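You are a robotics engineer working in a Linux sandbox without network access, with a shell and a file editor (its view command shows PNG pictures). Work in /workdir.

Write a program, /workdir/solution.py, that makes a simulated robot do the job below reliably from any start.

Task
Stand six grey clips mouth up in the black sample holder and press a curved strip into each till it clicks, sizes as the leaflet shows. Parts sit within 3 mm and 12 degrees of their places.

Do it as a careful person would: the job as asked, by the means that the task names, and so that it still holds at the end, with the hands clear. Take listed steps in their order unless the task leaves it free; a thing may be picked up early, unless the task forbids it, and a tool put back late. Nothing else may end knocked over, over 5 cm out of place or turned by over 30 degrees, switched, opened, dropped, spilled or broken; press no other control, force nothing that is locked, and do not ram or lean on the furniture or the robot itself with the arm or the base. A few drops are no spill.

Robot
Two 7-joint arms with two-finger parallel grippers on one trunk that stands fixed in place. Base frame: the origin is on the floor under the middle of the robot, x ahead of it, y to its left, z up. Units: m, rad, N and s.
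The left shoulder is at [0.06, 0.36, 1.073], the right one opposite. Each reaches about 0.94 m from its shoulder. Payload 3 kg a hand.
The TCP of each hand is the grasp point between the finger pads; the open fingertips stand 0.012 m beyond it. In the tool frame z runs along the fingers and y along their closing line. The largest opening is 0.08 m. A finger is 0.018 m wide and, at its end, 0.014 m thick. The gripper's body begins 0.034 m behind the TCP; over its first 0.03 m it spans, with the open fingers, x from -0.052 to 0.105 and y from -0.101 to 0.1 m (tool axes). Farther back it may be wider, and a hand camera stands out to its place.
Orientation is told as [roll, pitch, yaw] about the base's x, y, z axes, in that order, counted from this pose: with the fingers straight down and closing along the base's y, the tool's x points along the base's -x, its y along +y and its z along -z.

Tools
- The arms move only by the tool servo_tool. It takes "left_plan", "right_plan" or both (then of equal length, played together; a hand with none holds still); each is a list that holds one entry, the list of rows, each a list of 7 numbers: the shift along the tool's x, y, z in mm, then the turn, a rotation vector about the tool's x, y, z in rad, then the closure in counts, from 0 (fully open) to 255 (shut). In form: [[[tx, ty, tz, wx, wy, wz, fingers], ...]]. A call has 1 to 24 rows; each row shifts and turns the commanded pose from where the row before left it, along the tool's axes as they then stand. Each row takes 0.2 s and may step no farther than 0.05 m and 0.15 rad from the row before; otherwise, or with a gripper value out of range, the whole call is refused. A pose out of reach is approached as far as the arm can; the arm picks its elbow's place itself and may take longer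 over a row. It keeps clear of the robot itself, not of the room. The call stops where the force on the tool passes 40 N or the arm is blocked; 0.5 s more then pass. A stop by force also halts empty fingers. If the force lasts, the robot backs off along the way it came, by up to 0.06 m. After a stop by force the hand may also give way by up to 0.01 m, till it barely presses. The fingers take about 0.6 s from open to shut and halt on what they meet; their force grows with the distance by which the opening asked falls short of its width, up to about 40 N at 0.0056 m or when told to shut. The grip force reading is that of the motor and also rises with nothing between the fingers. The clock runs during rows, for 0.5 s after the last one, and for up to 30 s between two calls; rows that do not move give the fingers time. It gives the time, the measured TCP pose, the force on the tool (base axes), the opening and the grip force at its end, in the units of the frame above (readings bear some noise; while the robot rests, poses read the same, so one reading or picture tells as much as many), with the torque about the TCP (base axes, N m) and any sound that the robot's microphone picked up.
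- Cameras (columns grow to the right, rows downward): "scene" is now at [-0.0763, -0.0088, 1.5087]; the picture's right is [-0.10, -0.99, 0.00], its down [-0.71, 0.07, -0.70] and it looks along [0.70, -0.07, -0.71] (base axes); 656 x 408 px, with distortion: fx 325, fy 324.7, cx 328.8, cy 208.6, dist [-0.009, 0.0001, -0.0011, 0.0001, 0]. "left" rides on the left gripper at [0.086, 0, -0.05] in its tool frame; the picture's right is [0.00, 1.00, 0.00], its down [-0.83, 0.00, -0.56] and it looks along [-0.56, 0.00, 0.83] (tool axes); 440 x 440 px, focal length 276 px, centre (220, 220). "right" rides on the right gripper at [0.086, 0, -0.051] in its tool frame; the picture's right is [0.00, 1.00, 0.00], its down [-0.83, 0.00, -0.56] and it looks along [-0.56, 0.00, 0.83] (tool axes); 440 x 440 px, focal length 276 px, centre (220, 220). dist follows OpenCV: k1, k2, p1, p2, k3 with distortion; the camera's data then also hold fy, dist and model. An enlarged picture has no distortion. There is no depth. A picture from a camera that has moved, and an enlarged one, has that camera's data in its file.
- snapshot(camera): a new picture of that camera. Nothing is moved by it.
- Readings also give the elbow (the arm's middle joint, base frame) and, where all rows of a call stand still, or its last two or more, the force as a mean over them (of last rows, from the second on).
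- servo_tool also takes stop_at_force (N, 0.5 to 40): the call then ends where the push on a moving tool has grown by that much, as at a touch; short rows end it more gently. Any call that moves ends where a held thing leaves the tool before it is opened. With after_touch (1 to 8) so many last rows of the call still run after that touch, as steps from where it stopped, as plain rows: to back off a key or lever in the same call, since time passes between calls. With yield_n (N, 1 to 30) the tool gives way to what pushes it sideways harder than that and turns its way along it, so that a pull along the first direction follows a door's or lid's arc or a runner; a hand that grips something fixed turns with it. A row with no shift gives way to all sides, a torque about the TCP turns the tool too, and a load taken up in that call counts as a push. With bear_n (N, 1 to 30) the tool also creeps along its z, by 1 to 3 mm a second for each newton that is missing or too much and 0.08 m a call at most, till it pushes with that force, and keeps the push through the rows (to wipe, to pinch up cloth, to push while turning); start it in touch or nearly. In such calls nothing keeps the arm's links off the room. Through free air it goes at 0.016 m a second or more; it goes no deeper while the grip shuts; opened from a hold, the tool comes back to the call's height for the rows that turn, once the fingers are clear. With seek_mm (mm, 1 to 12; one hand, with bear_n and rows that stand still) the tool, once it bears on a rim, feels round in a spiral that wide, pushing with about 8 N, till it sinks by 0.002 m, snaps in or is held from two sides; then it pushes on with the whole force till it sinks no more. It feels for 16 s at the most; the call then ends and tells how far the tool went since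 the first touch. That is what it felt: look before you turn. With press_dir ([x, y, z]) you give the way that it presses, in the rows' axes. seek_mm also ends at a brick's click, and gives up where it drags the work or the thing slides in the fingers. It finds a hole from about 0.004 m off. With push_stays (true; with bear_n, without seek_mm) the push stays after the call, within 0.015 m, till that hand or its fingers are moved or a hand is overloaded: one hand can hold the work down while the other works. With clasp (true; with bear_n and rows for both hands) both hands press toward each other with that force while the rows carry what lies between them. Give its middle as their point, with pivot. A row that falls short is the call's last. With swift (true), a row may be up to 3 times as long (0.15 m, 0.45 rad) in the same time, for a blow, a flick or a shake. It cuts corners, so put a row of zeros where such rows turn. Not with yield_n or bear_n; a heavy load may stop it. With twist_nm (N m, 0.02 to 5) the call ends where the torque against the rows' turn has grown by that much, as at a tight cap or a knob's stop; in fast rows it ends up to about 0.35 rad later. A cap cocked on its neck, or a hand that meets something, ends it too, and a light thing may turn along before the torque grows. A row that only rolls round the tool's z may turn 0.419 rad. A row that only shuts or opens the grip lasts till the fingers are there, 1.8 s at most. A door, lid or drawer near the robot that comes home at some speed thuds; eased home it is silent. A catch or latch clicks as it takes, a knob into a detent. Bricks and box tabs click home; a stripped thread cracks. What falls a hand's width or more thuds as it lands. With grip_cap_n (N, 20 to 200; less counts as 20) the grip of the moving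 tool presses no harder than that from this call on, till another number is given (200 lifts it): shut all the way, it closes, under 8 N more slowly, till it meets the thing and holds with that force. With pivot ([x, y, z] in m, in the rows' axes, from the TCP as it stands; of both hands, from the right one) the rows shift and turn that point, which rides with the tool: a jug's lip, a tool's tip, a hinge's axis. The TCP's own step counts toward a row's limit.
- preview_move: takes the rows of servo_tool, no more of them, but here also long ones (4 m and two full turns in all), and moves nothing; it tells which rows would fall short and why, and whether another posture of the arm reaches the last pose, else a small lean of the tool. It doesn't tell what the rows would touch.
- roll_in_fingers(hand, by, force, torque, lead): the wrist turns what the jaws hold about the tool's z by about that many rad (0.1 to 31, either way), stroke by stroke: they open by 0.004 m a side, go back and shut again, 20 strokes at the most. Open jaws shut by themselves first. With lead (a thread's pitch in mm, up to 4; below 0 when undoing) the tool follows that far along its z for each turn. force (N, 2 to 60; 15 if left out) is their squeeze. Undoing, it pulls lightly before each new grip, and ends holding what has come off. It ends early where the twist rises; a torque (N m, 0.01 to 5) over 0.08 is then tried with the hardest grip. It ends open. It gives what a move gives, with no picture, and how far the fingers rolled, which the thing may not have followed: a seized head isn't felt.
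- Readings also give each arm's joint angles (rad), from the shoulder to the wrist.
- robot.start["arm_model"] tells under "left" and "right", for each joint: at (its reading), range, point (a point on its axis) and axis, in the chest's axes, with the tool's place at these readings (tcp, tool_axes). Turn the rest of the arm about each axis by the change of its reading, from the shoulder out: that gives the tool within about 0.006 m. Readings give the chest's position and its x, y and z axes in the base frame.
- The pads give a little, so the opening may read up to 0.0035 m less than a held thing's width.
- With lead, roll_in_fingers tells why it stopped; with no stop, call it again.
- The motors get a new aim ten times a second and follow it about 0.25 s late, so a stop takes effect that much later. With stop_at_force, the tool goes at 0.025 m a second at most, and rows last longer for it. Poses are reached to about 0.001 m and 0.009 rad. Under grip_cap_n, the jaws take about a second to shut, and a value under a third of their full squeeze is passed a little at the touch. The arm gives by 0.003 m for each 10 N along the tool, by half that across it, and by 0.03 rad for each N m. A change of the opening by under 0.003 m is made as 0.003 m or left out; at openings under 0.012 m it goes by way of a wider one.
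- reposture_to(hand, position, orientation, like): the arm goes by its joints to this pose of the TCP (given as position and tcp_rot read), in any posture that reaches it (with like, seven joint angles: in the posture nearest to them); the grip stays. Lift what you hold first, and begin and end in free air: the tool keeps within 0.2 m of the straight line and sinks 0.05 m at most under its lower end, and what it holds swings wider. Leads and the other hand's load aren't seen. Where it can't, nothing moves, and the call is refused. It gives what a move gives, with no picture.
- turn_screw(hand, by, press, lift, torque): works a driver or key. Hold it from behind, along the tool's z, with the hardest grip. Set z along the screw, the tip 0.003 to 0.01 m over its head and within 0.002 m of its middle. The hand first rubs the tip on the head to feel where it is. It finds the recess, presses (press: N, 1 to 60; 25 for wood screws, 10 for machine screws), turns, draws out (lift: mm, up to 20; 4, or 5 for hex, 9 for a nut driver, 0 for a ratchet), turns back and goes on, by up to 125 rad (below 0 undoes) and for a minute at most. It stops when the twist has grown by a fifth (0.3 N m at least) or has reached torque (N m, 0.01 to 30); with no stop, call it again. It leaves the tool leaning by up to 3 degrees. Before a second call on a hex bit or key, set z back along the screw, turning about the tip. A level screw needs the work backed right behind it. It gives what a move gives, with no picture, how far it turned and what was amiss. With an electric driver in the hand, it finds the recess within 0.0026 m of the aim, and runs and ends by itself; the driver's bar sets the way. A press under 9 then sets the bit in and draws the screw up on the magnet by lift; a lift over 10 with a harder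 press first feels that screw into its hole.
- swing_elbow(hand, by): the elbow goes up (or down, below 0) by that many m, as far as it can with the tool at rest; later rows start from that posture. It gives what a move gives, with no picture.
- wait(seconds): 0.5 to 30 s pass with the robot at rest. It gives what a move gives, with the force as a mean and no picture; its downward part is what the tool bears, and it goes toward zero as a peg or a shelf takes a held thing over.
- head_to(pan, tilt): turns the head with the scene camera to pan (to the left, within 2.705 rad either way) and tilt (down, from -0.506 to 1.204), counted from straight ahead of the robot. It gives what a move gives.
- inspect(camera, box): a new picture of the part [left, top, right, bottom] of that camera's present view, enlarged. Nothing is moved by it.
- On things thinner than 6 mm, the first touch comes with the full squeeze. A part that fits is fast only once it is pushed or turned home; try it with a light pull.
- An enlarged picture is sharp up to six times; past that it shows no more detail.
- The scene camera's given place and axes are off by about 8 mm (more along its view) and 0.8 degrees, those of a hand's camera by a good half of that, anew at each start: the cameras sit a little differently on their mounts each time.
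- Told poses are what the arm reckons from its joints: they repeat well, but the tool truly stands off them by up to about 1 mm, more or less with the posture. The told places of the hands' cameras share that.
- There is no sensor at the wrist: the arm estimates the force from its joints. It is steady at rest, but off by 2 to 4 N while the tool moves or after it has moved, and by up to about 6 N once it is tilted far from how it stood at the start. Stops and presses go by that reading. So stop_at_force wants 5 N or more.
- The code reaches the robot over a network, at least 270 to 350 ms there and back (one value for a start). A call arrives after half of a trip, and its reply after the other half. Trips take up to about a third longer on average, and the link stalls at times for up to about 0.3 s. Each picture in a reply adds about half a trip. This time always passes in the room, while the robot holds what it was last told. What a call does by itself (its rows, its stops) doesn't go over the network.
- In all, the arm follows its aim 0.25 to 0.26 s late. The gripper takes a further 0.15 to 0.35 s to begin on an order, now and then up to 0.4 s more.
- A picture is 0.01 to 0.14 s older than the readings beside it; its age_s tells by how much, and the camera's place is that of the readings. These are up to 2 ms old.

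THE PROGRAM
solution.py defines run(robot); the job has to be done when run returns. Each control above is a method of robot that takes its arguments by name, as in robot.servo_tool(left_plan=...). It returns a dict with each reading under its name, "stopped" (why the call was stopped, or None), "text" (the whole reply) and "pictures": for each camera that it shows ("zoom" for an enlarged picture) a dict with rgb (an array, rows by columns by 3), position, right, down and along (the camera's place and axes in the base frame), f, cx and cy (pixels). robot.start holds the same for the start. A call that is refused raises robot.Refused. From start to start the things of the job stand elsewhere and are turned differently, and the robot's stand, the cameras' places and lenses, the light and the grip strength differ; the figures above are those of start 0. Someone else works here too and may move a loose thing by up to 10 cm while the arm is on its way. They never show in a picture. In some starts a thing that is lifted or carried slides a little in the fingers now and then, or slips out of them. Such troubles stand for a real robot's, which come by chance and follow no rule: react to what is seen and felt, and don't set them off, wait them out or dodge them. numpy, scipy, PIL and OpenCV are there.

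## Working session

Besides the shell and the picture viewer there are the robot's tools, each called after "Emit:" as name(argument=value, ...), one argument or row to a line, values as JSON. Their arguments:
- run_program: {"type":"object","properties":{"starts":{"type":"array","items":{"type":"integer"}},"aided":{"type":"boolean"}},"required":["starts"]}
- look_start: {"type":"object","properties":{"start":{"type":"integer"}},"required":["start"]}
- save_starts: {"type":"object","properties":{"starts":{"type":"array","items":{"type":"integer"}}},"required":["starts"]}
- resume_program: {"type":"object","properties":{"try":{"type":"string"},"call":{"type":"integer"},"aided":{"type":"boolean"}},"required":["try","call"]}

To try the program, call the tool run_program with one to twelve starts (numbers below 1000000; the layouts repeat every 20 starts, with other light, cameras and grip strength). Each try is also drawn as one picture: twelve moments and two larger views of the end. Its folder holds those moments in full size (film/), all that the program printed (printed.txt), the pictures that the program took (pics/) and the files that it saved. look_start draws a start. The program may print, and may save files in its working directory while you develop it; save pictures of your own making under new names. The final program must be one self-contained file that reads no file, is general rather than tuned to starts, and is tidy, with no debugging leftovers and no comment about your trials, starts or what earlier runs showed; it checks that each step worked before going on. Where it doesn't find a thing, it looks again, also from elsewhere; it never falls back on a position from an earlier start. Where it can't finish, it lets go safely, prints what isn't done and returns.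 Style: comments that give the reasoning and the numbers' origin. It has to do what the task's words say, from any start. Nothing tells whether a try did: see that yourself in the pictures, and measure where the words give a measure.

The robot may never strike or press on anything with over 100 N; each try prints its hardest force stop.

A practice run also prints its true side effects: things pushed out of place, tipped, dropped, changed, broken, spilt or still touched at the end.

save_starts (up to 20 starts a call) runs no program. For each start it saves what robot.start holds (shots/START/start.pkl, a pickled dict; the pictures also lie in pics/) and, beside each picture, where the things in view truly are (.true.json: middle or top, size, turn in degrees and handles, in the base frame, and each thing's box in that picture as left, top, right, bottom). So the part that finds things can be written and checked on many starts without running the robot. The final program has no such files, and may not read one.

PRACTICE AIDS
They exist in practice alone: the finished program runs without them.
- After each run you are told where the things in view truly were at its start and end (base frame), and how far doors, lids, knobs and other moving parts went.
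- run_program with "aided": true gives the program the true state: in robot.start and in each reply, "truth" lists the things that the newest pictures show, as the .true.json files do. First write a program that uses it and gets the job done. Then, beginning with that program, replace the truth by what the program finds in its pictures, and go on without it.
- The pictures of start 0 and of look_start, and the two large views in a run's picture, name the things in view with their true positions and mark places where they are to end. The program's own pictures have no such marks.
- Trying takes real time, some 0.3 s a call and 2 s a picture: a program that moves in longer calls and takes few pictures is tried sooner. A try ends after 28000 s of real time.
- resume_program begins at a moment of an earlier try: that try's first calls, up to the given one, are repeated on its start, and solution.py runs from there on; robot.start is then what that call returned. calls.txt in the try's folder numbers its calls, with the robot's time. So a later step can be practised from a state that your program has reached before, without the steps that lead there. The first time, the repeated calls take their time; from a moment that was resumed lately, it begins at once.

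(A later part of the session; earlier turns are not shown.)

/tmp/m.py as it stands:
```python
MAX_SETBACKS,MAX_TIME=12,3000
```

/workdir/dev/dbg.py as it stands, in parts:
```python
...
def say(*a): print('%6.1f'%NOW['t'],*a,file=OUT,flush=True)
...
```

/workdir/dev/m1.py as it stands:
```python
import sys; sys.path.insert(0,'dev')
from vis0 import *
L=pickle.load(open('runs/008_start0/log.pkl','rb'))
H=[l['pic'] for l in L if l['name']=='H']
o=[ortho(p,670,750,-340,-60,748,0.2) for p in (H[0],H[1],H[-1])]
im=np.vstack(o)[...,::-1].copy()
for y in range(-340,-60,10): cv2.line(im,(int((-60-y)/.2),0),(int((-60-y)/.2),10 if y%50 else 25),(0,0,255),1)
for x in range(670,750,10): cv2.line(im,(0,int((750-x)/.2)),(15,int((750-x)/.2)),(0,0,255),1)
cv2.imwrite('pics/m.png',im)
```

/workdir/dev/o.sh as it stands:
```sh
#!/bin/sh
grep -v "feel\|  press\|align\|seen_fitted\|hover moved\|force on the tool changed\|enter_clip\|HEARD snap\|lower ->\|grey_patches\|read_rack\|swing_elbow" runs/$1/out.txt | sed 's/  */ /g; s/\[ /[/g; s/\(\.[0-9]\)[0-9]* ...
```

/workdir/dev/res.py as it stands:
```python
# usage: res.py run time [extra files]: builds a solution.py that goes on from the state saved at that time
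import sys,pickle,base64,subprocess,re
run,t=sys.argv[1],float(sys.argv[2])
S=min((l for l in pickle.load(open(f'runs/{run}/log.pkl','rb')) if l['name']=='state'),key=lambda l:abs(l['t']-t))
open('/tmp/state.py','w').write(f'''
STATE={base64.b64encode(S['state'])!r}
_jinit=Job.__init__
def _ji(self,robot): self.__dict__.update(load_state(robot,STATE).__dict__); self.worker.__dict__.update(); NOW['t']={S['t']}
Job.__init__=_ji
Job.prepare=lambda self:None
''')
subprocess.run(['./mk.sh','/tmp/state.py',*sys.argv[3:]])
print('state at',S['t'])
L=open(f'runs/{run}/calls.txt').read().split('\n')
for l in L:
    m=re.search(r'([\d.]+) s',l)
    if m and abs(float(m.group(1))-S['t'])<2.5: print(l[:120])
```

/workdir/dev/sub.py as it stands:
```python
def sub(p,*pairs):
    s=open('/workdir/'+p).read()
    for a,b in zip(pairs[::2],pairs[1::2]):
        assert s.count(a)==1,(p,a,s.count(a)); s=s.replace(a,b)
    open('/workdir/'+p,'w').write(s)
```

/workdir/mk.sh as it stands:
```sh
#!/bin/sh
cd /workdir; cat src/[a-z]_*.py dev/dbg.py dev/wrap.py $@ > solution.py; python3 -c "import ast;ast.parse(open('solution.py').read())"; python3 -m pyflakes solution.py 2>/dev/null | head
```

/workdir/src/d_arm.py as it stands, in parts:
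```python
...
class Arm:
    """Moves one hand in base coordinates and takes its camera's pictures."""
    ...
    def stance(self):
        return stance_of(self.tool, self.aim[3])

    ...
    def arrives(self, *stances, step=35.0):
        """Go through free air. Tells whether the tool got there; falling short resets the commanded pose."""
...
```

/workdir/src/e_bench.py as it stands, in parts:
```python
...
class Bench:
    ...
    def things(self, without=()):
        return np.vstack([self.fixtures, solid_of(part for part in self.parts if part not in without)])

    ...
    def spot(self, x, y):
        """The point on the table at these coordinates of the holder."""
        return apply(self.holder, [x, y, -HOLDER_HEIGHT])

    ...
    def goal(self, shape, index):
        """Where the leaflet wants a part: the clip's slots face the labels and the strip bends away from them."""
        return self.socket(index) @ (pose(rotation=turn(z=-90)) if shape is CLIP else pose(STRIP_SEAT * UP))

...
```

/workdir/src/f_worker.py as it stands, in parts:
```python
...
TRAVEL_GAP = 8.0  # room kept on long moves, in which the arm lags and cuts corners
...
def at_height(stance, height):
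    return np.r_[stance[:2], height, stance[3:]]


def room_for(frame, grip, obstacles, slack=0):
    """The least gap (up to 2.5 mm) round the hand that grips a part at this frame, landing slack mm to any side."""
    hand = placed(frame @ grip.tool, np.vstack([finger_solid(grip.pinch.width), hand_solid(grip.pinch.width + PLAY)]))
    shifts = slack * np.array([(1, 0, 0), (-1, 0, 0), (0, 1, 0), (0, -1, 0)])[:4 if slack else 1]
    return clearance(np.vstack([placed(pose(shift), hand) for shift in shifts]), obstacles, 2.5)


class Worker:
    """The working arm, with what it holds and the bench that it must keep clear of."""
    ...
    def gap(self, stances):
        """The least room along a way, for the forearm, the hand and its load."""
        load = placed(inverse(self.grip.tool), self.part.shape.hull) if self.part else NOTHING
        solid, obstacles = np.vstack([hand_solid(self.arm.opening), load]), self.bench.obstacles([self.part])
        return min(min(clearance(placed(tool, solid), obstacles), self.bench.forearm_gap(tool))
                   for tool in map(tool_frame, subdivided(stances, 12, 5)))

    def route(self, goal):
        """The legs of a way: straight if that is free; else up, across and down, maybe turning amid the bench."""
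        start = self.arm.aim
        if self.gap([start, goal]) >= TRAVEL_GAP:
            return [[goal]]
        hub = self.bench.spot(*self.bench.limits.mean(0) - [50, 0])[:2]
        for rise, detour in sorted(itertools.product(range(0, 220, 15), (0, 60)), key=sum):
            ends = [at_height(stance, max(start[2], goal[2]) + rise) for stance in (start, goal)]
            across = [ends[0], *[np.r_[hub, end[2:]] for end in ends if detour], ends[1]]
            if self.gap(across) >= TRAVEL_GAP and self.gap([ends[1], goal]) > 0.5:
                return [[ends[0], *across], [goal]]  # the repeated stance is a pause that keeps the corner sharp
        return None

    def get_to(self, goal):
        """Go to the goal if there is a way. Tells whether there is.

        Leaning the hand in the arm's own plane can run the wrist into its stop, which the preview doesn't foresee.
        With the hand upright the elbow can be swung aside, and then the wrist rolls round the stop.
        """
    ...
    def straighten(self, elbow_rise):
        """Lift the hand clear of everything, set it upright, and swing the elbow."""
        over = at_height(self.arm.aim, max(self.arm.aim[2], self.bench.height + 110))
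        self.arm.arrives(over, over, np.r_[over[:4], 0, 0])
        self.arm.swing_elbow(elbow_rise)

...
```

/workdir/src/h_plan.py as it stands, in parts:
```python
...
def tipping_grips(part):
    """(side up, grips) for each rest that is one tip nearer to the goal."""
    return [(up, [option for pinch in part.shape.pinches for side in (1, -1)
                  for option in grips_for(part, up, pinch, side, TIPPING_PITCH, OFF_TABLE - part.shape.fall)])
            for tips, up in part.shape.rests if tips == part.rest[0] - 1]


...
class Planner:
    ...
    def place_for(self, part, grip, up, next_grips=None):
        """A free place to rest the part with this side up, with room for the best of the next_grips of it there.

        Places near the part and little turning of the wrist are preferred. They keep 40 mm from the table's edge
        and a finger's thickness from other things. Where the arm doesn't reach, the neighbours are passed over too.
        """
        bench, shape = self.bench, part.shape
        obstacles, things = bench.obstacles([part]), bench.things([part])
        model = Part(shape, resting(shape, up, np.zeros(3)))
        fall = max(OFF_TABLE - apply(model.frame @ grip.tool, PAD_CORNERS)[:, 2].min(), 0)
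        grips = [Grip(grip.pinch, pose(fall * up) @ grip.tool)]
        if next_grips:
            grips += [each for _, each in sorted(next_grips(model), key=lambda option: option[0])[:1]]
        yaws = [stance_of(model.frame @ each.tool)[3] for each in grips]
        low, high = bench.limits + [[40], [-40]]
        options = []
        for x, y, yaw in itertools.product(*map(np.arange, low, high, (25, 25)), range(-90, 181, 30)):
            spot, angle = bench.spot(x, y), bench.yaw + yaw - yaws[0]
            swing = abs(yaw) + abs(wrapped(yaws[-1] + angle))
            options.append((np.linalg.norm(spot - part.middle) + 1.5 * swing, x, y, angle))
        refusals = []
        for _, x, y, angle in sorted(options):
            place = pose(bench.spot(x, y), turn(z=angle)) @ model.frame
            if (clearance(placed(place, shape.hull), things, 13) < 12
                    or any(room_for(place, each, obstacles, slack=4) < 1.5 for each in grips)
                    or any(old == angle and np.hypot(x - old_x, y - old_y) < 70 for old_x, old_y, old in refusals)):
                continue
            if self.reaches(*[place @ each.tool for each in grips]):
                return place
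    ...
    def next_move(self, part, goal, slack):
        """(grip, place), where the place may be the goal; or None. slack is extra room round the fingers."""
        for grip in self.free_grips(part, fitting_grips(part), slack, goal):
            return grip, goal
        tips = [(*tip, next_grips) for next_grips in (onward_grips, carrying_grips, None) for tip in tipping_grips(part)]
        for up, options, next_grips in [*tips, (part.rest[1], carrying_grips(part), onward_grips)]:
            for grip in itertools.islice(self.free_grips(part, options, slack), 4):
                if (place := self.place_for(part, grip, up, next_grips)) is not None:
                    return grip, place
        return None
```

View /workdir/start0/pics/000_scene.png

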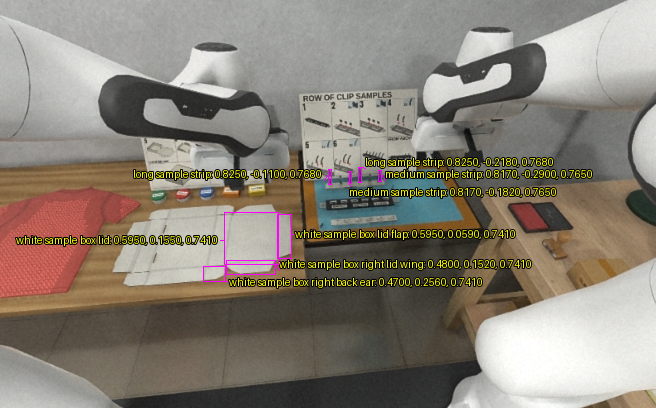

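```bash
cd /workdir; grep -B3 -A3 "swing_elbow -> (-150" runs/04*/out.txt runs/03[4-9]*/out.txt | grep -v "feel\|align" | sed 's/  */ /g' | cut -c1-260 | head -80; grep -h "next_move.* -46\." runs/04*/out.txt runs/03[4-9]*/out.txt | sed 's/.*pick//; s/  */ /g' | cut -c1-150
```

```text
runs/042_start62/out.txt- 482.9 STOP right [ 578.1 -305.6 754.6] [-0.3 -1.1 3.4] the force on the tool changed by as much as was asked; the comma
runs/042_start62/out.txt- 482.9 lower -> 14.1/15.9 F=[-0.3 -1.1 3.4] (0.0s)
runs/042_start62/out.txt- 485.7 pick -> q=0.93 [ 586.2 -304.75 741. ] w=13.5 dev [ 0.54 0. -2. 0. -0.06 0. ] j [-0.562, 0.62, 0.569, 2.293, -2.84, 0.478, -0.579] (0.2s)
runs/042_start62/out.txt: 499.9 swing_elbow -> (-150, [-1.204, 1.093, 1.346, 2.213, -1.288, 1.122, 0.536]) (0.0s)
runs/042_start62/out.txt- 505.1 STOP right [ 579.5 -305.7 754.6] [ 0.3 -0.5 3.5] the force on the tool changed by as much as was asked; the comma
runs/042_start62/out.txt- 505.1 lower -> 10.8/20.0 F=[ 0.3 -0.5 3.5] foot [-67.27 -64.66 -7.46] (0.0s)
runs/042_start62/out.txt- 514.2 swing_elbow -> (400, [-0.534, 0.38, 0.609, 2.304, -0.414, 0.562, 0.393]) (0.0s)
--
runs/044_start99/out.txt- 295.5 lower -> 14.6/15.8 F=[-1.8 0. 4.1] (0.0s)
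runs/044_start99/out.txt- 298.4 pick -> q=0.93 [ 569.09 -211.8 742.05] w=13.6 dev [ 1.12 0. -0.54 0. 0.17 0. ] j [0.105, 0.525, 0.164, 2.278, -2.728, 0.463, -0.305] (0.1s)
runs/044_start99/out.txt: 312.9 swing_elbow -> (-150, [-1.068, 1.061, 1.4, 2.396, -1.318, 1.096, 0.754]) (0.0s)
runs/044_start99/out.txt- 318.0 STOP right [ 478.2 -178.6 756.2] [-1.9 -0.1 -0.8] the force on the tool changed by as much as was asked; the comma
runs/044_start99/out.txt- 318.0 lower -> 9.3/20.0 F=[-1.9 -0.1 -0.8] foot [-117.61 10.29 -5.39] (0.0s)
runs/044_start99/out.txt- 327.3 swing_elbow -> (400, [-0.569, 0.281, 0.908, 2.531, -0.487, 0.48, 0.761]) (0.0s)
--
runs/034_start11/out.txt- 460.7 lower -> 15.2/16.1 F=[-0.2 -4.3 3. ] (0.0s)
runs/034_start11/out.txt- 463.7 pick -> q=0.93 [ 579.62 -117.11 741.72] w=13.5 dev [ 0.93 0. -0.42 0. -0.03 0. ] j [0.276, 0.595, 0.18, 2.164, -2.239, 0.524, -0.541] (0.2s)
runs/034_start11/out.txt: 477.6 swing_elbow -> (-150, [1.894, 1.1, -1.372, 2.279, 1.312, 1.122, -0.738]) (0.0s)
runs/034_start11/out.txt- 483.1 STOP right [ 479.9 -105.3 755.1] [ 2.6 -3.8 0.6] the force on the tool changed by as much as was asked; the comma
runs/034_start11/out.txt- 483.1 lower -> 11.5/20.0 F=[ 2.6 -3.8 0.6] foot [-117.14 12.56 -7.49] (0.0s)
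runs/034_start11/out.txt- 492.5 swing_elbow -> (400, [1.063, 0.272, -0.485, 2.423, 0.265, 0.492, 0.363]) (0.0s)
--
runs/035_start10/out.txt- 572.8 STOP right [ 485.4 -103.7 755.1] [ 1. -0.5 1.3] the force on the tool changed by as much as was asked; the comma
runs/035_start10/out.txt- 572.8 lower -> 14.4/15.7 F=[ 1. -0.5 1.3] (0.0s)
runs/035_start10/out.txt- 575.4 pick -> q=0.89 [ 493.11 -103.22 742. ] w=13.6 dev [ 0.52 0. -1.2 0. -0.01 0. ] j [0.665, 0.478, -0.072, 2.36, -2.3, 0.517, -0.293] (0.2s)
runs/035_start10/out.txt: 588.9 swing_elbow -> (-150, [-0.84, 1.063, 1.368, 2.313, -1.297, 1.096, 0.85]) (0.0s)
runs/035_start10/out.txt- 593.8 STOP right [ 480.2 -105.1 757.3] [ 1.5 -0.1 1.9] the force on the tool changed by as much as was asked; the comma
runs/035_start10/out.txt- 593.8 lower -> 9.3/20.0 F=[ 1.5 -0.1 1.9] foot [-116.67 13.08 -5.16] (0.0s)
runs/035_start10/out.txt- 603.0 swing_elbow -> (400, [-0.077, 0.29, 0.583, 2.423, -0.326, 0.497, 0.778]) (0.0s)
--
runs/035_start11/out.txt- 591.6 lower -> 14.6/15.7 F=[-2.8 -1.1 5.7] (0.0s)
runs/035_start11/out.txt- 594.5 pick -> q=0.89 [ 492.2 -108.02 741.44] w=13.5 dev [ 0.77 0. -0.76 0. -0.08 0. ] j [0.159, 0.81, 0.288, 1.747, 0.093, 1.319, 0.377] (0.2s)
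runs/035_start11/out.txt: 607.1 swing_elbow -> (-150, [1.934, 1.038, -1.367, 2.328, 1.285, 1.077, -0.26]) (0.0s)
runs/035_start11/out.txt- 612.2 STOP right [ 478.6 -107.8 755.3] [ 2.5 -2.4 1.2] the force on the tool changed by as much as was asked; the comma
runs/035_start11/out.txt- 612.2 lower -> 9.8/20.0 F=[ 2.5 -2.4 1.2] foot [-118.24 11.66 -6.06] (0.0s)
runs/035_start11/out.txt- 621.2 swing_elbow -> (400, [1.274, 0.311, -0.684, 2.423, 0.391, 0.51, 0.271]) (0.0s)
 [524.53 45.27 753.72 0.17 44. -0. ] to [510.74 45.23 753.23 0.17 -46. -0. ] (0.1s)
 [519.34 -44.67 761.63 147.41 34.72 -6.95] to [440.89 -55.7 759.8 60.18 0. 0. ] (0.3s)
 [608.62 70. 754.1 161.12 44. -0. ] to [479.77 46.16 754.27 0.18 -46. -0. ] (0.2s)
 [ 498.78 -257.39 754.1 -29.82 44. 0. ] to [ 480.72 -253.84 754.27 0.18 -46. -0. ] (0.1s)
 [659. -46.58 774.85 -0.28 -5. 0. ] to GOAL (0.1s)
 [ 597.58 -307.82 754.08 -30.26 44. -0. ] to [ 579.54 -304.12 754.25 -0.26 -46. 0. ] (0.1s)
 [549.7 -53.99 754.08 -0.26 44. 0. ] to [530.69 -53.9 754.25 -0.26 -46. -0. ] (0.1s)
 [532.48 -54.05 754.08 175.4 44. -0. ] to [532.29 -48.01 754.25 -30.26 -46. -0. ] (0.1s)
 [566.26 -7.79 754.3 192.2 44. 0. ] to [560.7 -4.04 753.81 -0.26 -46. 0. ] (0.1s)
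 [530.44 -11.53 755.28 181.61 44. -0. ] to [534.46 -3.92 753.86 -0.26 -46. -0. ] (0.1s)
 [549.48 -3.98 754.3 -0.26 44. 0. ] to [535.7 -3.92 753.81 -0.26 -46. 0. ] (0.1s)
 [ 648.91 -259.16 754.59 -29.64 44. -0. ] to [ 630.84 -255.66 754.77 0.36 -46. -0. ] (0.1s)
 [596.78 15.74 754.81 -29.64 44. 0. ] to [583.88 19.04 754.32 0.36 -46. 0. ] (0.1s)
 [658.51 44.52 754.59 180.36 44. 0. ] to [628.94 44.33 754.77 0.36 -46. -0. ] (0.1s)
 [625.49 19.67 760.83 -65.36 27.69 -8.6 ] to [530.27 44.45 753.23 0.22 -46. 0. ] (0.2s)
 [ 499.79 -230.67 753.58 0.22 44. -0. ] to [ 480.78 -230.75 753.75 0.22 -46. 0. ] (0.1s)
 [523.74 44.42 753.58 0.22 44. -0. ] to [504.73 44.35 753.75 0.22 -46. -0. ] (0.1s)
 [477.53 43.44 754.06 3.46 44. 0. ] to [455.94 45.18 754.23 -0.12 -46. -0. ] (0.1s)
 [470.15 38.3 754.06 9.86 44. 0. ] to [455.94 45.18 754.23 -0.12 -46. -0. ] (0.1s)
 [474.95 45.14 754.06 -0.12 44. -0. ] to [455.94 45.18 754.23 -0.12 -46. 0. ] (0.1s)
 [497.95 4.31 754.06 179.98 44. 0. ] to [480.94 45.13 754.23 -0.12 -46. 0. ] (0.1s)
 [ 649.24 -380.33 753.69 0.12 44. 0. ] to [ 630.23 -380.36 753.86 0.12 -46. 0. ] (0.1s)
 [ 711.39 -259.76 752.8 210.1 44. -0. ] to [ 580.93 -306.37 752.97 0.1 -46. -0. ] (0.4s)
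 [ 578.27 -308.78 752.8 183.4 44. 0. ] to [ 580.93 -306.37 752.97 0.1 -46. -0. ] (0.1s)
 [ 578.36 -308.13 752.8 182.94 44. 0. ] to [ 580.93 -306.37 752.97 0.1 -46. -0. ] (0.1s)
 [574.42 -6.39 752.8 0.1 44. 0. ] to [555.41 -6.42 752.97 0.1 -46. -0. ] (0.1s)
 [558.72 44.05 754.31 180.29 44. -0. ] to [529.14 43.9 754.49 0.29 -46. -0. ] (0.1s)
 [475.19 43.49 753.69 0.11 44. -0. ] to [456.18 43.45 753.86 0.11 -46. 0. ] (0.1s)
 [475.19 43.49 753.69 0.11 44. -0. ] to [456.18 43.45 753.86 0.11 -46. 0. ] (0.1s)
 [ 561.85 -210.09 753.13 183.61 44. -0. ] to [ 529.7 -254.2 753.31 0.1 -46. 0. ] (0.1s)
 [ 572.02 -227.01 758.21 181.73 44. 0. ] to [ 506.18 -235.18 757.55 30.1 -46. 0. ] (0.2s)
 [ 561.73 -210.67 753.13 183.6 44. 0. ] to [ 529.7 -254.2 753.31 0.1 -46. 0. ] (0.1s)
 [ 548.71 -254.17 753.13 0.1 44. 0. ] to [ 529.7 -254.2 753.31 0.1 -46. 0. ] (0.1s)
 [709.4 -6.18 752.49 180.13 44. -0. ] to [529.82 -6.59 752.67 0.13 -46. -0. ] (0.2s)
 [573.84 -6.49 752.49 0.13 44. 0. ] to [554.82 -6.53 752.67 0.13 -46. -0. ] (0.1s)
 [ 561.67 -210.62 754.13 183.45 44. -0. ] to [ 479.32 -152.87 754.3 -0.14 -46. -0. ] (0.1s)
 [ 498.22 -202.92 754.13 -0.14 44. -0. ] to [ 479.21 -202.87 754.3 -0.14 -46. -0. ] (0.1s)
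 [ 522.99 -302.97 754.13 -0.14 44. -0. ] to [ 505.56 -297.04 754.3 -30.14 -46. -0. ] (0.1s)
 [ 562.31 -210.95 753.84 184.18 44. 0. ] to [ 479.74 -179.09 754.02 -0.25 -46. 0. ] (0.1s)
 [ 548.32 -279.39 753.84 -0.25 44. 0. ] to [ 505.92 -273.31 754.02 -30.25 -46. -0. ] (0.1s)
 [ 568.74 -116.42 753.36 176.85 44. 0. ] to [ 480.61 -104.61 754.93 -0.1 -46. -0. ] (0.1s)
 [ 499.26 -229.64 753.51 -0.1 44. 0. ] to [ 481.84 -223.71 753.69 -30.1 -46. -0. ] (0.1s)
 [609.51 -46.42 768.05 0. -0. -0. ] to GOAL (0.0s)
 [ 485.43 -105.45 753.79 180.11 44. -0. ] to [ 480.85 -105.46 753.97 0.11 -46. -0. ] (0.1s)
 [ 550.15 -255.33 753.79 0.11 44. -0. ] to [ 531.13 -255.37 753.97 0.11 -46. -0. ] (0.1s)
 [570.18 -16.68 763.04 83.27 44. -0. ] to [526.33 44.62 753.89 0.11 -46. -0. ] (0.2s)
 [ 592.83 -191.94 759.57 -106.59 23.26 5.29] to [ 534.73 -280.75 746.83 0.11 -46. -0. ] (0.2s)
 [ 498.77 -106.83 753.23 0.08 44. -0. ] to [ 479.76 -106.85 753.41 0.08 -46. 0. ] (0.1s)
 [662.99 24.26 753.45 120.08 44. -0. ] to [509.33 43.19 752.96 0.08 -46. -0. ] (0.3s)
 [545.85 23.5 753.23 188.38 44. 0. ] to [529.55 43.21 753.41 0.08 -46. 0. ] (0.1s)
 [498.57 43.17 753.23 0.08 44. -0. ] to [479.55 43.15 753.41 0.08 -46. 0. ] (0.1s)
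 [552.08 -53.24 756.51 157.53 42.81 5.5 ] to [479.93 -57.05 747.35 0.08 -46. 0. ] (0.1s)
 [494.68 -57.03 753.27 0.08 44. 0. ] to [481.05 17.95 744.21 0.08 -46. -0. ] (0.1s)
 [491.01 -61.91 757.67 22.32 45.88 4.27] to [478.77 -57.05 742.91 0.08 -46. 0. ] (0.1s)
 [494.68 -57.03 753.27 0.08 44. 0. ] to [481.05 17.95 744.21 0.08 -46. -0. ] (0.1s)
 [498.78 -57.03 753.68 0.08 44. 0. ] to [482.71 -57.05 750.23 0.08 -46. 0. ] (0.1s)
 [494.68 -57.03 753.27 0.08 44. 0. ] to [481.05 17.95 744.21 0.08 -46. -0. ] (0.1s)
 [489.67 -60.57 753.27 9.61 44. -0. ] to [481.05 17.95 744.21 0.08 -46. -0. ] (0.1s)
 [ 543.08 -281.61 753.27 -10.18 44. -0. ] to [ 481.39 -231.47 744.11 0.08 -46. 0. ] (0.2s)
```

```bash
cd /workdir; python3 -c "
import pickle,glob
M=pickle.load(open(sorted(glob.glob('shots/*/start.pkl'))[0],'rb'))['arm_model']['right']
print(M)"; cat dev/ik.py | head -60
```

```text
{'at': [-0.01431, -0.22166, -0.00227, 2.36911, -0.00227, 0.99501, -0.01676], 'range': [[-2.86234, 2.86234], [-1.72788, 1.72788], [-2.86234, 2.86234], [0.10472, 3.03687], [-2.86234, 2.86234], [-0.57596, 3.12414], [-3.64774, 2.07694]], 'point': [[0.06, -0.36, 0.0], [0.06, -0.36, 0.0], [-0.0095, -0.359, 0.3083], [0.071, -0.3603, 0.3264], [0.4378, -0.3663, 0.1862], [0.4378, -0.3663, 0.1862], [0.5257, -0.3678, 0.0791]], 'axis': [[0.0, 0.0, 1.0], [0.0142, 0.9999, 0.0], [-0.2199, 0.0031, 0.9755], [0.0164, 0.9999, 0.0005], [0.8382, -0.0135, -0.5452], [0.0152, 0.9999, -0.0013], [-0.0008, -0.0013, -1.0]], 'slides': [False, False, False, False, False, False, False], 'tcp': [0.5256, -0.3679, -0.0209], 'tool_axes': [[-1.0, -0.0016, 0.0008], [-0.0016, 1.0, -0.0013], [-0.0008, -0.0013, -1.0]]}
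import pickle,glob,numpy as np,sys
from scipy.spatial.transform import Rotation as R
from scipy.optimize import least_squares
sys.path.insert(0,'.')
exec(open('src/a_geometry.py').read()); exec(open('src/b_shapes.py').read()); exec(open('src/c_vision.py').read()); exec(open('src/d_arm.py').read())
s=pickle.load(open(sorted(glob.glob('shots/*/start.pkl'))[0],'rb'))
M=s['arm_model']['right']; at=np.array(M['at']); P=np.array(M['point'])*1000; A=np.array(M['axis']); rng=np.array(M['range'])
T0=pose(np.array(M['tcp'])*1000,np.array(M['tool_axes']).T)
def fk(q):
    T=pose([0,0,1073]); el=None
    for i in range(7):
        if i==3: el=apply(T,P[3])
        T=T@pose(P[i],R.from_rotvec(A[i]/np.linalg.norm(A[i])*(q[i]-at[i])).as_matrix())@pose(-P[i])
    return T@T0,el
def ik(st,j3,q0):
    G=tool_frame(st)
    def f(v):
        q=np.r_[v[:2],j3,v[2:]]; return difference(G,fk(q)[0])*[1,1,1,5,5,5]
    r=least_squares(f,np.r_[q0[:2],q0[3:]]); return np.r_[r.x[:2],j3,r.x[2:]],r.cost
if __name__=='__main__':
    np.set_printoptions(precision=2,suppress=True,linewidth=200)
    for x in (430,480,530,580):
      for y in (-420,-320,-230,-130,-30,60):
        out=[]
        for j3 in (0,0.6,1.2,-0.6):
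            q,c=ik([x,y,754,0,-46,0],j3,np.array([0,0.6,0,2.4,0,-0.4,0])); out.append('%5.2f/%4.0f%s'%(q[5],fk(q)[1][2],'!' if c>1 else ' '))
        print(x,y,*out)
```

```bash
cd /workdir; cp -r src old/src_044; cat dev/sub.py; cat > /tmp/e.py <<'EOF'
from sub import sub
sub('src/f_worker.py',
'''        """The legs of a way: straight if that is free; else up, across and down, maybe turning amid the bench."""
        start = self.arm.aim
        if self.gap([start, goal]) >= TRAVEL_GAP:
            return [[goal]]
        hub = self.bench.spot(*self.bench.limits.mean(0) - [50, 0])[:2]
        for rise, detour in sorted(itertools.product(range(0, 220, 15), (0, 60)), key=sum):
            ends = [at_height(stance, max(start[2], goal[2]) + rise) for stance in (start, goal)]
            across = [ends[0], *[np.r_[hub, end[2:]] for end in ends if detour], ends[1]]
            if self.gap(across) >= TRAVEL_GAP and self.gap([ends[1], goal]) > 0.5:
                return [[ends[0], *across], [goal]]  # the repeated stance is a pause that keeps the corner sharp
        return None
''',
'''        """The legs of a way: straight if that is free; else up, across and down, maybe turning amid the bench.

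        The way is as low as can be, since a part that falls from high up bounces off the table. An upright hand
        needs the least height, so it may cross upright and lean only at the goal.
        """
        start = self.arm.aim
        if self.gap([start, goal]) >= TRAVEL_GAP:
            return [[goal]]
        hub = self.bench.spot(*self.bench.limits.mean(0) - [50, 0])[:2]
        for rise, detour in sorted(itertools.product(range(0, 220, 10), (0, 60)), key=sum):
            for last in ([goal], [upright(goal), goal]):
                ends = [at_height(stance, max(start[2], goal[2]) + rise) for stance in (start, last[0])]
                across = [ends[0], *[np.r_[hub, end[2:]] for end in ends if detour], ends[1]]
                if self.gap(across) >= TRAVEL_GAP and self.gap([ends[1], *last]) > 0.5:
                    return [[ends[0], *across], last]  # the repeated stance is a pause that keeps the corner sharp
        return None
''',
'''        """Lift the hand clear of everything, set it upright, and swing the elbow."""
        over = at_height(self.arm.aim, max(self.arm.aim[2], self.bench.height + 110))
        self.arm.arrives(over, over, np.r_[over[:4], 0, 0])
''',
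'''        """Lift the hand till there is room to set it upright, do so, and swing the elbow."""
        overs = [at_height(self.arm.aim, self.arm.aim[2] + rise) for rise in range(0, 120, 10)]
        over = next((over for over in overs if self.gap([over, upright(over)]) >= TRAVEL_GAP), overs[-1])
        self.arm.arrives(over, over, upright(over))
''',
'''def room_for(''',
'''def upright(stance):
    return np.r_[stance[:4], 0, 0]


def room_for(''')
sub('src/h_plan.py',
'''        Places near the part and little turning of the wrist are preferred. They keep 40 mm from the table's edge
        and a finger's thickness from other things. Where the arm doesn't reach, the neighbours are passed over too.
''',
'''        Places near the part, a bounce (90 mm) from the table's open edges and with little turning of the wrist are
        preferred. They keep 40 mm from the edges and a finger's thickness from other things. Where the arm doesn't
        reach, the neighbours are passed over too.
''',
'''            options.append((np.linalg.norm(spot - part.middle) + 1.5 * swing, x, y, angle))
''',
'''            brink = max(90 - min([x, y] - bench.limits[0]), 0)
            options.append((np.linalg.norm(spot - part.middle) + 1.5 * swing + 4 * brink, x, y, angle))
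''',
'''        tips = [(*tip, next_grips) for next_grips in (onward_grips, carrying_grips, None) for tip in tipping_grips(part)]
''',
'''        tips = [(*tip, then) for then in (onward_grips, carrying_grips, None) for tip in tipping_grips(part)]
''')
EOF
cd dev; PYTHONPATH=. python3 /tmp/e.py; cd ..
cat >> dev/dbg.py <<'EOF'
_ar=Arm.arrives
def _arr(self,*stances,**k):
    r=_ar(self,*stances,**k)
    if not r: say('SHORT by',self.stance-stances[-1],'want',stances[-1],self.reply[self.side+'_joint angles'])
    return r
Arm.arrives=_arr
EOF
cat >> dev/wrap.py <<'EOF'
_ro=Worker.route
def ro(self,goal):
    t0=_time.process_time(); r=_ro(self,goal)
    if self.part and r: say('carry',self.part.shape.name,'tip height %.0f'%(max(s[2] for s in sum(r,[]))-self.bench.height-12),'legs',[len(l) for l in r],'(%.1fs)'%(_time.process_time()-t0))
    return r
Worker.route=ro
EOF
dev/o.sh 044_start99 170 | sed -n 1,60p; python3 dev/res.py 044_start99 270 /tmp/m.py
```

```text
def sub(p,*pairs):
    s=open('/workdir/'+p).read()
    for a,b in zip(pairs[::2],pairs[1::2]):
        assert s.count(a)==1,(p,a,s.count(a)); s=s.replace(a,b)
    open('/workdir/'+p,'w').write(s)
 12.6 find_bench -> [609.1 -99.4 747.8] yaw -0.2 lim [-157.2 -370.2 137.1 190.5] mount [-0.2 1.1 6.6 0.3 0.1 -0.1] (0.7s)
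 12.6 == STEP clip 0
 20.8 read_row -> [('l', 0.9), ('s', 0.9), ('m', 0.9), ('l', 0.9), ('s', 0.9), ('m', 0.9)] (2.7s)
 39.4 examine -> [612.9 -224. 744.8] => clip at [611.1 -224.5 750.6] up=[-0.0 1. -0.0] yaw=-42 q=0.8/378 rival 224 n=2 (3.3s)
 58.5 examine -> [569.2 -209.5 744.8] => clip at [569.5 -210.4 742.0] up=[-0. -1. 0.] yaw=94 q=0.9/581 rival 543 n=3 (8.5s)
 70.4 examine -> [575.8 71.6 744.8] => clip at [575.3 68.2 746.8 ] up=[-0. 0. 1.] yaw=28 q=0.8/339 rival 241 n=2 (3.2s)
 81.3 examine -> [622.7 -323.2 744.8] => clip at [620.7 -322.6 746.8 ] up=[-0. 0. 1.] yaw=-66 q=0.9/392 rival 356 n=2 (3.5s)
 92.1 examine -> [652.3 -6.1 744.8] => clip at [649.2 -10.3 746.8 ] up=[0. 0. 1.] yaw=-139 q=0.8/329 rival 230 n=2 (4.1s)
 103.6 examine -> [525.0 -251.7 744.8] => clip at [524.3 -251.2 746.8 ] up=[-0. 0. 1.] yaw=-59 q=0.9/376 rival 344 n=2 (5.3s)
 103.6 next_move -> clip at [611.1 -224.5 750.6] up=[-0.0 1. -0.0] yaw=-42 slack 0.0: w=13.9 pick [611.5 -225.2 761.9 -42.3 4.0 1.0] to [541.1 -279.3 753.3 89.7 0. -0. ] 
 123.7 pick -> q=0.8 [611.6 -224.0 750.6] w=13.0 dev [-0.4 0. 0.1 0. -0.0 0. ]
 139.5 == STEP clip 0
 139.5 next_move -> clip at [649.2 -10.3 746.8 ] up=[0. 0. 1.] yaw=-139 slack 0.0: w=14.4 pick [653.8 -15.5 759.3 -48.9 -0. -0. ] to GOAL (0.1s)
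 153.5 pick -> q=0.7 [650.7 -11.2 746.8 ] w=13.6 dev [-0.3 0. 0.4 0. -0.0 0. ]
 175.0 STOP right [617.8 -10. 767. ] [-0.6 0.5 0.6] it sank and bears again, or is held from two sides; the commande
 175.0 SEEK foot [-0.8 -0.4 0.1] F [-0.6 0.5 0.6] stance [-1.0 -0.3 -4.4 1.0 -0.7 0.4 ] | ['stopped', 'text', 'time', 'the right tool went since the first touch', 'chest 
 179.5 == STEP clip 1
 179.5 next_move -> clip at [575.3 68.2 746.8 ] up=[-0. 0. 1.] yaw=28 slack 0.0: w=14.4 pick [575.3 68.2 760.1 117.9 -0. 0. ] to GOAL (0.0s)
 192.4 pick -> q=0.8 [574.4 68.0 746.8 ] w=13.6 dev [-0.0 0. -0.3 0. 0.2 0. ]
 214.9 == STEP clip 2
 214.9 next_move -> clip at [524.3 -251.2 746.8 ] up=[-0. 0. 1.] yaw=-59 slack 0.0: w=14.4 pick [524.3 -251.2 760.1 30.5 -0. 0. ] to GOAL (0.0s)
 227.1 pick -> q=0.8 [524.5 -250.9 746.8 ] w=13.9 dev [-0.4 0. 0.3 0. 0.2 0. ]
 244.4 STOP right [609.8 -82.1 767.7] [-0.7 1.7 1.8] it sank and bears again, or is held from two sides; the commande
 244.4 SEEK foot [-1.4 -0.2 0.0] F [-0.7 1.7 1.8] stance [-1.3 -0.3 -5.2 0.2 0.2 0.2 ] | ['stopped', 'text', 'time', 'the right tool went since the first touch', 'chest p
 248.8 == STEP clip 3
 248.8 next_move -> clip at [620.7 -322.6 746.8 ] up=[-0. 0. 1.] yaw=-66 slack 0.0: w=14.4 pick [620.7 -322.6 760.1 23.5 -0. 0. ] to GOAL (0.0s)
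 259.9 pick -> q=0.8 [621.6 -322.4 746.8 ] w=13.6 dev [-0.5 0. -0.7 0. 0. 0. ]
 276.6 STOP right [610.3 -118.1 768.5] [-1.1 0.1 1.7] it sank and bears again, or is held from two sides; the commande
 276.6 SEEK foot [-0.4 -0.7 -0.4] F [-1.1 0.1 1.7] stance [-0.5 -0.7 -5.5 0.4 -0.2 0.0] | ['stopped', 'text', 'time', 'the right tool went since the first touch', 'chest 
 281.0 == STEP clip 4
 281.0 next_move -> clip at [569.5 -210.4 742.0] up=[-0. -1. 0.] yaw=94 slack 0.0: w=14.4 pick [562.3 -210.9 753.8 184.1 44. 0. ] to [479.7 -179.0 754.0 -0.2 -46. 0. ] (0
 298.4 pick -> q=0.9 [569.0 -211.8 742.0] w=13.6 dev [1.1 0. -0.5 0. 0.1 0. ]
 327.3 == STEP clip 4
 327.3 next_move -> clip at [491.5 -179.1 746.8 ] up=[0. 0. 1.] yaw=-90 slack 0.0: w=14.4 pick [491.5 -179.1 760.1 -0.2 0. 0. ] to GOAL (0.0s)
 338.0 pick -> q=0.9 [490.4 -178.3 746.8 ] w=13.6 dev [-0.6 0. -0.1 0. -0.1 0. ]
 356.2 == STEP clip 5
 356.2 next_move -> clip at [541.1 -279.3 742.0] up=[0. 1. 0.] yaw=90 slack 0.0: w=14.4 pick [548.3 -279.3 753.8 -0.2 44. 0. ] to [505.9 -273.3 754.0 -30.2 -46. -0. ] (0.
 368.9 pick -> q=0.9 [540.0 -279.7 742.0] w=13.3 dev [1.1 0. -0.6 0. -0.0 0. ]
 387.7 == STEP clip 5
 387.7 next_move -> clip at [516.1 -279.2 746.8 ] up=[0. 0. 1.] yaw=60 slack 0.0: w=14.4 pick [516.1 -279.2 760.1 149.7 0. 0. ] to GOAL (0.0s)
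 403.4 pick -> q=0.9 [515.9 -281.3 746.8 ] w=13.6 dev [-0.0 0. -0.3 0. 0.1 0. ]
 426.4 == STEP short strip 0
 426.4 next_move -> short strip at [710.3 -44.8 762.4] up=[-0.0 -0. 1. ] yaw=0 slack 0.0: w=7.4 pick [708.6 -44.8 774.5 0.1 -5. -0. ] to GOAL (0.0s)
 438.7 pick -> q=0.9 [710.9 -45.5 762.4] w=6.7 dev [-0.8 0. 0.0 0. -0.0 0. ]
 467.6 press_home -> True F=[-4.6 -1.9 21.7] foot z 1.3 (0.0s)
 471.5 == STEP short strip 1
 471.5 next_move -> short strip at [710.6 -152.8 762.4] up=[-0.0 -0. 1. ] yaw=0 slack 0.0: w=7.4 pick [708.8 -152.8 774.6 0.1 -5. -0. ] to GOAL (0.0s)
 483.9 pick -> q=0.9 [710.9 -153.5 762.4] w=6.7 dev [0.0 0. 0.5 0. -0.1 0. ]
 511.6 press_home -> True F=[-4.6 -1.9 19.9] foot z 1.4 (0.0s)
 516.0 == STEP medium strip 2
 516.0 next_move -> medium strip at [714.9 -80.8 766.1] up=[-0.0 -0. 1. ] yaw=0 slack 0.0: w=7.4 pick [707.7 -80.8 774.5 0.1 -5. -0. ] to GOAL (0.1s)
 528.6 pick -> q=0.9 [716.1 -81.6 766.1] w=6.7 dev [0.1 0. -0.5 0. 0.1 0. ]
 550.4 press_home -> True F=[-0.7 0.1 0.6] foot z 1.9 (0.0s)
 555.1 == STEP medium strip 3
 555.1 next_move -> medium strip at [715.1 -188.8 766.1] up=[-0.0 -0. 1. ] yaw=0 slack 0.0: w=7.4 pick [707.8 -188.8 773.7 0.1 3. -0. ] to GOAL (0.0s)
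 569.8 pick -> q=0.9 [715.3 -189.7 766.1] w=7.0 dev [-0.0 0. -0.6 0. -0.1 0. ]
 590.8 press_home -> True F=[0.1 -1. 1.1] foot z 1.5 (0.0s)
 595.8 == STEP long strip 4
 595.8 next_move -> long strip at [722.4 -116.7 770. ] up=[-0.0 -0. 1. ] yaw=0 slack 0.0: w=7.4 pick [707.7 -116.8 773.6 0.1 3. -0. ] to GOAL (0.0s)
 608.9 pick -> q=0.9 [723.4 -117.4 770. ] w=7.5 dev [-0.4 0. 0.5 0. -0.0 0. ]
state at 281.0
199 279.6 s servo_tool
200 281.0 s servo_tool
201 281.3 s inspect
202 281.9 s preview_move
203 282.3 s preview_move
204 282.7 s preview_move
```

```bash
cd /workdir; echo "MAX_SETBACKS,MAX_TIME=12,440" > /tmp/m1.py; python3 dev/res.py 044_start99 281 /tmp/m1.py >/dev/null; echo ok
```

```text
ok
```

Emit:
resume_program(
  try="044_start99",
  call=201,
)

```text
start 99: the program ran to its end; ended at 441 s after 111 calls; force stops 0; side effects: sh strip2 is still touched; picture: runs/045_start99/film.png
truly, at the start (base frame, m): upright grey clip middle [0.612, -0.224, 0.75], turned -42.0 degrees; upright grey clip middle [0.622, -0.323, 0.747], turned -67.0 degrees; upright grey clip middle [0.651, -0.01, 0.747], turned -139.0 degrees; upright grey clip middle [0.577, 0.068, 0.747], turned 28.0 degrees; upright grey clip middle [0.57, -0.21, 0.742], turned 94.0 degrees; upright grey clip middle [0.525, -0.251, 0.747], turned -60.0 degrees; short sample strip middle [0.712, -0.154, 0.762], turned -90.0 degrees; short sample strip middle [0.712, -0.046, 0.762], turned -90.0 degrees; medium sample strip middle [0.717, -0.19, 0.765], turned -90.0 degrees; medium sample strip middle [0.717, -0.082, 0.765], turned -90.0 degrees; long sample strip middle [0.725, -0.01, 0.768], turned -90.0 degrees; long sample strip middle [0.725, -0.118, 0.768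], turned -90.0 degrees; white sample box lid flap middle [0.495, 0.16, 0.741], turned to 0.0 degrees (shut 90.0, open 0.0); white sample box lid middle [0.495, 0.256, 0.741], turned to 0.0 degrees (shut 90.0, open 0.0); white sample box left lid wing middle [0.61, 0.253, 0.741], turned to 0.0 degrees (shut 90.0, open 0.0); ink pad middle [0.41, -0.598, 0.828], turned -180.0 degrees
truly, at the end (base frame, m): upright grey clip middle [0.61, -0.01, 0.755], turned -90.0 degrees; upright grey clip middle [0.61, -0.046, 0.755], turned -90.0 degrees; upright grey clip middle [0.61, -0.082, 0.755], turned -90.0 degrees; short sample strip middle [0.712, -0.154, 0.762], turned -90.0 degrees; short sample strip middle [0.616, -0.01, 0.788], turned -91.0 degrees; medium sample strip middle [0.717, -0.082, 0.765], turned -90.0 degrees; long sample strip middle [0.725, -0.01, 0.768], turned -90.0 degrees; long sample strip middle [0.725, -0.118, 0.768], turned -90.0 degrees; white sample box lid flap middle [0.495, 0.16, 0.741], turned to 0.0 degrees (shut 90.0, open 0.0); leaflet middle [0.844, -0.13, 0.873], turned -90.0 degrees; white sample box left lid wing middle [0.61, 0.253, 0.741], turned to 0.0 degrees (shut 90.0, open 0.0); yellow packet middle [0.7, 0.252, 0.75], turned -85.0 degrees; white sample box lid middle [0.495, 0.256, 0.741], turned to 0.0 degrees (shut 90.0, open 0.0); white sample box right side middle [0.369, 0.462, 0.741], turned to 0.0 degrees (shut 90.0, open 0.0); white sample box right back ear middle [0.369, 0.357, 0.741], turned to 0.0 degrees (shut 90.0, open 0.0); white sample box middle [0.495, 0.462, 0.741], turned -180.0 degrees
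truly, parts that move: white sample box lid flap turns from 90 (shut) to 0 (open) degrees: 0 at the start, 0 to 0 on the way, 0 at the end; white sample box lid turns from 90 (shut) to 0 (open) degrees: 0 at the start, 0 to 0 on the way, 0 at the end; white sample box left lid wing turns from 90 (shut) to 0 (open) degrees: 0 at the start, 0 to 0 on the way, 0 at the end; white sample box right side turns from 90 (shut) to 0 (open) degrees: 0 at the start, 0 to 0 on the way, 0 at the end; white sample box right back ear turns from 90 (shut) to 0 (open) degrees: 0 at the start, 0 to 0 on the way, 0 at the end; white sample box back wall turns from 90 (shut) to 0 (open) degrees: -0 at the start, -0 to -0 on the way, -0 at the end; white sample box right lid wing turns from 90 (shut) to 0 (open) degrees: 0 at the start, 0 to 0 on the way, 0 at the end
```

```bash
cd /workdir; dev/o.sh 045_start99 220; grep SHORT runs/045_start99/out.txt
```

```text
 281.0 == STEP clip 4
 281.0 next_move -> clip at [569.5 -210.4 742.0] up=[-0. -1. 0.] yaw=94 slack 0.0: w=14.4 pick [562.3 -210.9 753.8 184.1 44. 0. ] to [530.7 45.6 754.0 -0.2 -46. 0. ] (0.2s)
 299.6 pick -> q=0.9 [569.1 -212.1 742.0] w=13.3 dev [0.6 0. -1.1 0. 0.1 0. ]
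 299.6 carry clip tip height 55 legs [3, 1] (0.1s)
 319.7 == STEP clip 4
 319.7 next_move -> clip at [542.5 45.6 746.8 ] up=[0. 0. 1.] yaw=-90 slack 0.0: w=14.4 pick [542.5 45.6 760.1 -0.2 0. 0. ] to GOAL (0.0s)
 328.8 pick -> q=0.9 [542.1 46.4 746.8 ] w=13.6 dev [0.4 0. -0.5 0. -0.2 0. ]
 328.8 carry clip tip height 29 legs [1] (0.0s)
 334.8 carry clip tip height 36 legs [3, 1] (0.0s)
 350.6 STOP right [608.7 -154.3 768.4] [-0.5 1.2 1.4] it sank and bears again, or is held from two sides; the commande
 350.6 SEEK foot [-0.7 -0.0 -0.0] F [-0.5 1.2 1.4] stance [-1.0 -0.2 -5. 0.4 -0.9 0.6 ] | ['stopped', 'text', 'time', 'the right tool went since the first touch', 'chest position', 'chest axes', 'head pan, tilt', 'stoppe
 355.1 == STEP clip 5
 355.1 next_move -> clip at [541.1 -279.3 742.0] up=[0. 1. 0.] yaw=90 slack 0.0: w=14.4 pick [548.3 -279.3 753.8 -0.2 44. 0. ] to [505.9 -273.3 754.0 -30.2 -46. -0. ] (0.3s)
 366.9 pick -> q=0.9 [540.2 -279.6 742.0] w=13.3 dev [0.9 0. -0.8 0. -0.0 0. ]
 366.9 carry clip tip height 25 legs [3, 1] (0.0s)
 382.9 == STEP clip 5
 382.9 next_move -> clip at [516.1 -279.2 746.8 ] up=[0. 0. 1.] yaw=60 slack 0.0: w=14.4 pick [516.1 -279.2 760.1 149.7 0. 0. ] to GOAL (0.0s)
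 396.6 pick -> q=0.9 [514.1 -281.8 746.8 ] w=13.9 dev [-0.0 0. 0.4 0. -0.0 0. ]
 396.6 carry clip tip height 38 legs [3, 1] (0.0s)
 406.9 carry clip tip height 36 legs [3, 1] (0.0s)
 421.1 == STEP short strip 0
 421.1 next_move -> short strip at [710.3 -44.8 762.4] up=[-0.0 -0. 1. ] yaw=0 slack 0.0: w=7.4 pick [708.6 -44.8 774.5 0.1 -5. -0. ] to GOAL (0.0s)
 432.4 pick -> q=0.9 [710.8 -45.6 762.4] w=6.7 dev [0.0 0. -0.3 0. 0.0 0. ]
 432.4 carry short strip tip height 48 legs [3, 1] (0.0s)
 439.6 carry short strip tip height 48 legs [3, 1] (0.0s)
 441.3 ABORT time
 441.3 END
```

```bash
cd /workdir; cat > /tmp/e.py <<'EOF'
from sub import sub
sub('src/f_worker.py',
'''        needs the least height, so it may cross upright and lean only at the goal.
''','''        needs the least height, so it may cross upright and lean only at the ends.
''',
'''            for last in ([goal], [upright(goal), goal]):
                ends = [at_height(stance, max(start[2], goal[2]) + rise) for stance in (start, last[0])]
                across = [ends[0], *[np.r_[hub, end[2:]] for end in ends if detour], ends[1]]
                if self.gap(across) >= TRAVEL_GAP and self.gap([ends[1], *last]) > 0.5:
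                    return [[ends[0], *across], last]  # the repeated stance is a pause that keeps the corner sharp
''',
'''            first, last = (at_height(stance, max(start[2], goal[2]) + rise) for stance in (start, goal))
            for ends, down in (([first, last], [goal]), ([upright(first), upright(last)], [upright(goal), goal])):
                # Unless the hand is set upright there, the repeated stance is a pause that keeps the corner sharp.
                across = [first, ends[0], *[np.r_[hub, end[2:]] for end in ends if detour], ends[1]]
                if self.gap(across) >= TRAVEL_GAP and self.gap([ends[1], *down]) > 0.5:
                    return [across, down]
''')
sub('src/h_plan.py','4 * brink','2 * brink')
EOF
cd dev; PYTHONPATH=. python3 /tmp/e.py; cd ..; echo "MAX_SETBACKS,MAX_TIME=12,345" > /tmp/m1.py; python3 dev/res.py 044_start99 281 /tmp/m1.py >/dev/null; echo ok
```

```text
ok
```

Emit:
resume_program(
  try="044_start99",
  call=201,
)

```text
start 99: the program ran to its end; ended at 346 s after 42 calls; force stops 0; side effects: sh clip5 is still touched; picture: runs/046_start99/film.png
truly, at the start (base frame, m): upright grey clip middle [0.612, -0.224, 0.75], turned -42.0 degrees; upright grey clip middle [0.622, -0.323, 0.747], turned -67.0 degrees; upright grey clip middle [0.651, -0.01, 0.747], turned -139.0 degrees; upright grey clip middle [0.577, 0.068, 0.747], turned 28.0 degrees; upright grey clip middle [0.57, -0.21, 0.742], turned 94.0 degrees; upright grey clip middle [0.525, -0.251, 0.747], turned -60.0 degrees; short sample strip middle [0.712, -0.154, 0.762], turned -90.0 degrees; short sample strip middle [0.712, -0.046, 0.762], turned -90.0 degrees; medium sample strip middle [0.717, -0.19, 0.765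], turned -90.0 degrees; medium sample strip middle [0.717, -0.082, 0.765], turned -90.0 degrees; long sample strip middle [0.725, -0.01, 0.768], turned -90.0 degrees; long sample strip middle [0.725, -0.118, 0.768], turned -90.0 degrees; white sample box lid flap middle [0.495, 0.16, 0.741], turned to 0.0 degrees (shut 90.0, open 0.0); white sample box lid middle [0.495, 0.256, 0.741], turned to 0.0 degrees (shut 90.0, open 0.0); white sample box left lid wing middle [0.61, 0.253, 0.741], turned to 0.0 degrees (shut 90.0, open 0.0); ink pad middle [0.41, -0.598, 0.828], turned -180.0 degrees
truly, at the end (base frame, m): upright grey clip middle [0.61, -0.118, 0.755], turned -90.0 degrees; upright grey clip middle [0.609, -0.153, 0.775], turned -90.0 degrees; upright grey clip middle [0.61, -0.082, 0.755], turned -90.0 degrees; short sample strip middle [0.712, -0.154, 0.762], turned -90.0 degrees; short sample strip middle [0.712, -0.046, 0.762], turned -90.0 degrees; medium sample strip middle [0.717, -0.19, 0.765], turned -90.0 degrees; medium sample strip middle [0.717, -0.082, 0.765], turned -90.0 degrees; long sample strip middle [0.725, -0.01, 0.768], turned -90.0 degrees; long sample strip middle [0.725, -0.118, 0.768], turned -90.0 degrees; leaflet middle [0.844, -0.13, 0.873], turned -90.0 degrees; white sample box right side middle [0.369, 0.462, 0.741], turned to 0.0 degrees (shut 90.0, open 0.0); white sample box right back ear middle [0.369, 0.357, 0.741], turned to 0.0 degrees (shut 90.0, open 0.0); white sample box middle [0.495, 0.462, 0.741], turned -180.0 degrees; white sample box back wall middle [0.495, 0.356, 0.741], turned to -0.0 degrees (shut 90.0, open 0.0); white sample box lid flap middle [0.495, 0.16, 0.741], turned to 0.0 degrees (shut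 90.0, open 0.0); white sample box right front ear middle [0.369, 0.569, 0.741], turned to -0.0 degrees (shut 90.0, open 0.0)
truly, parts that move: white sample box lid flap turns from 90 (shut) to 0 (open) degrees: 0 at the start, 0 to 0 on the way, 0 at the end; white sample box lid turns from 90 (shut) to 0 (open) degrees: 0 at the start, 0 to 0 on the way, 0 at the end; white sample box left lid wing turns from 90 (shut) to 0 (open) degrees: 0 at the start, 0 to 0 on the way, 0 at the end; white sample box right side turns from 90 (shut) to 0 (open) degrees: 0 at the start, 0 to 0 on the way, 0 at the end; white sample box right back ear turns from 90 (shut) to 0 (open) degrees: 0 at the start, 0 to 0 on the way, 0 at the end; white sample box back wall turns from 90 (shut) to 0 (open) degrees: -0 at the start, -0 to -0 on the way, -0 at the end; white sample box right front ear turns from 90 (shut) to 0 (open) degrees: -0 at the start, -0 to -0 on the way, -0 at the end; white sample box right lid wing turns from 90 (shut) to 0 (open) degrees: 0 at the start, 0 to 0 on the way, 0 at the end
```

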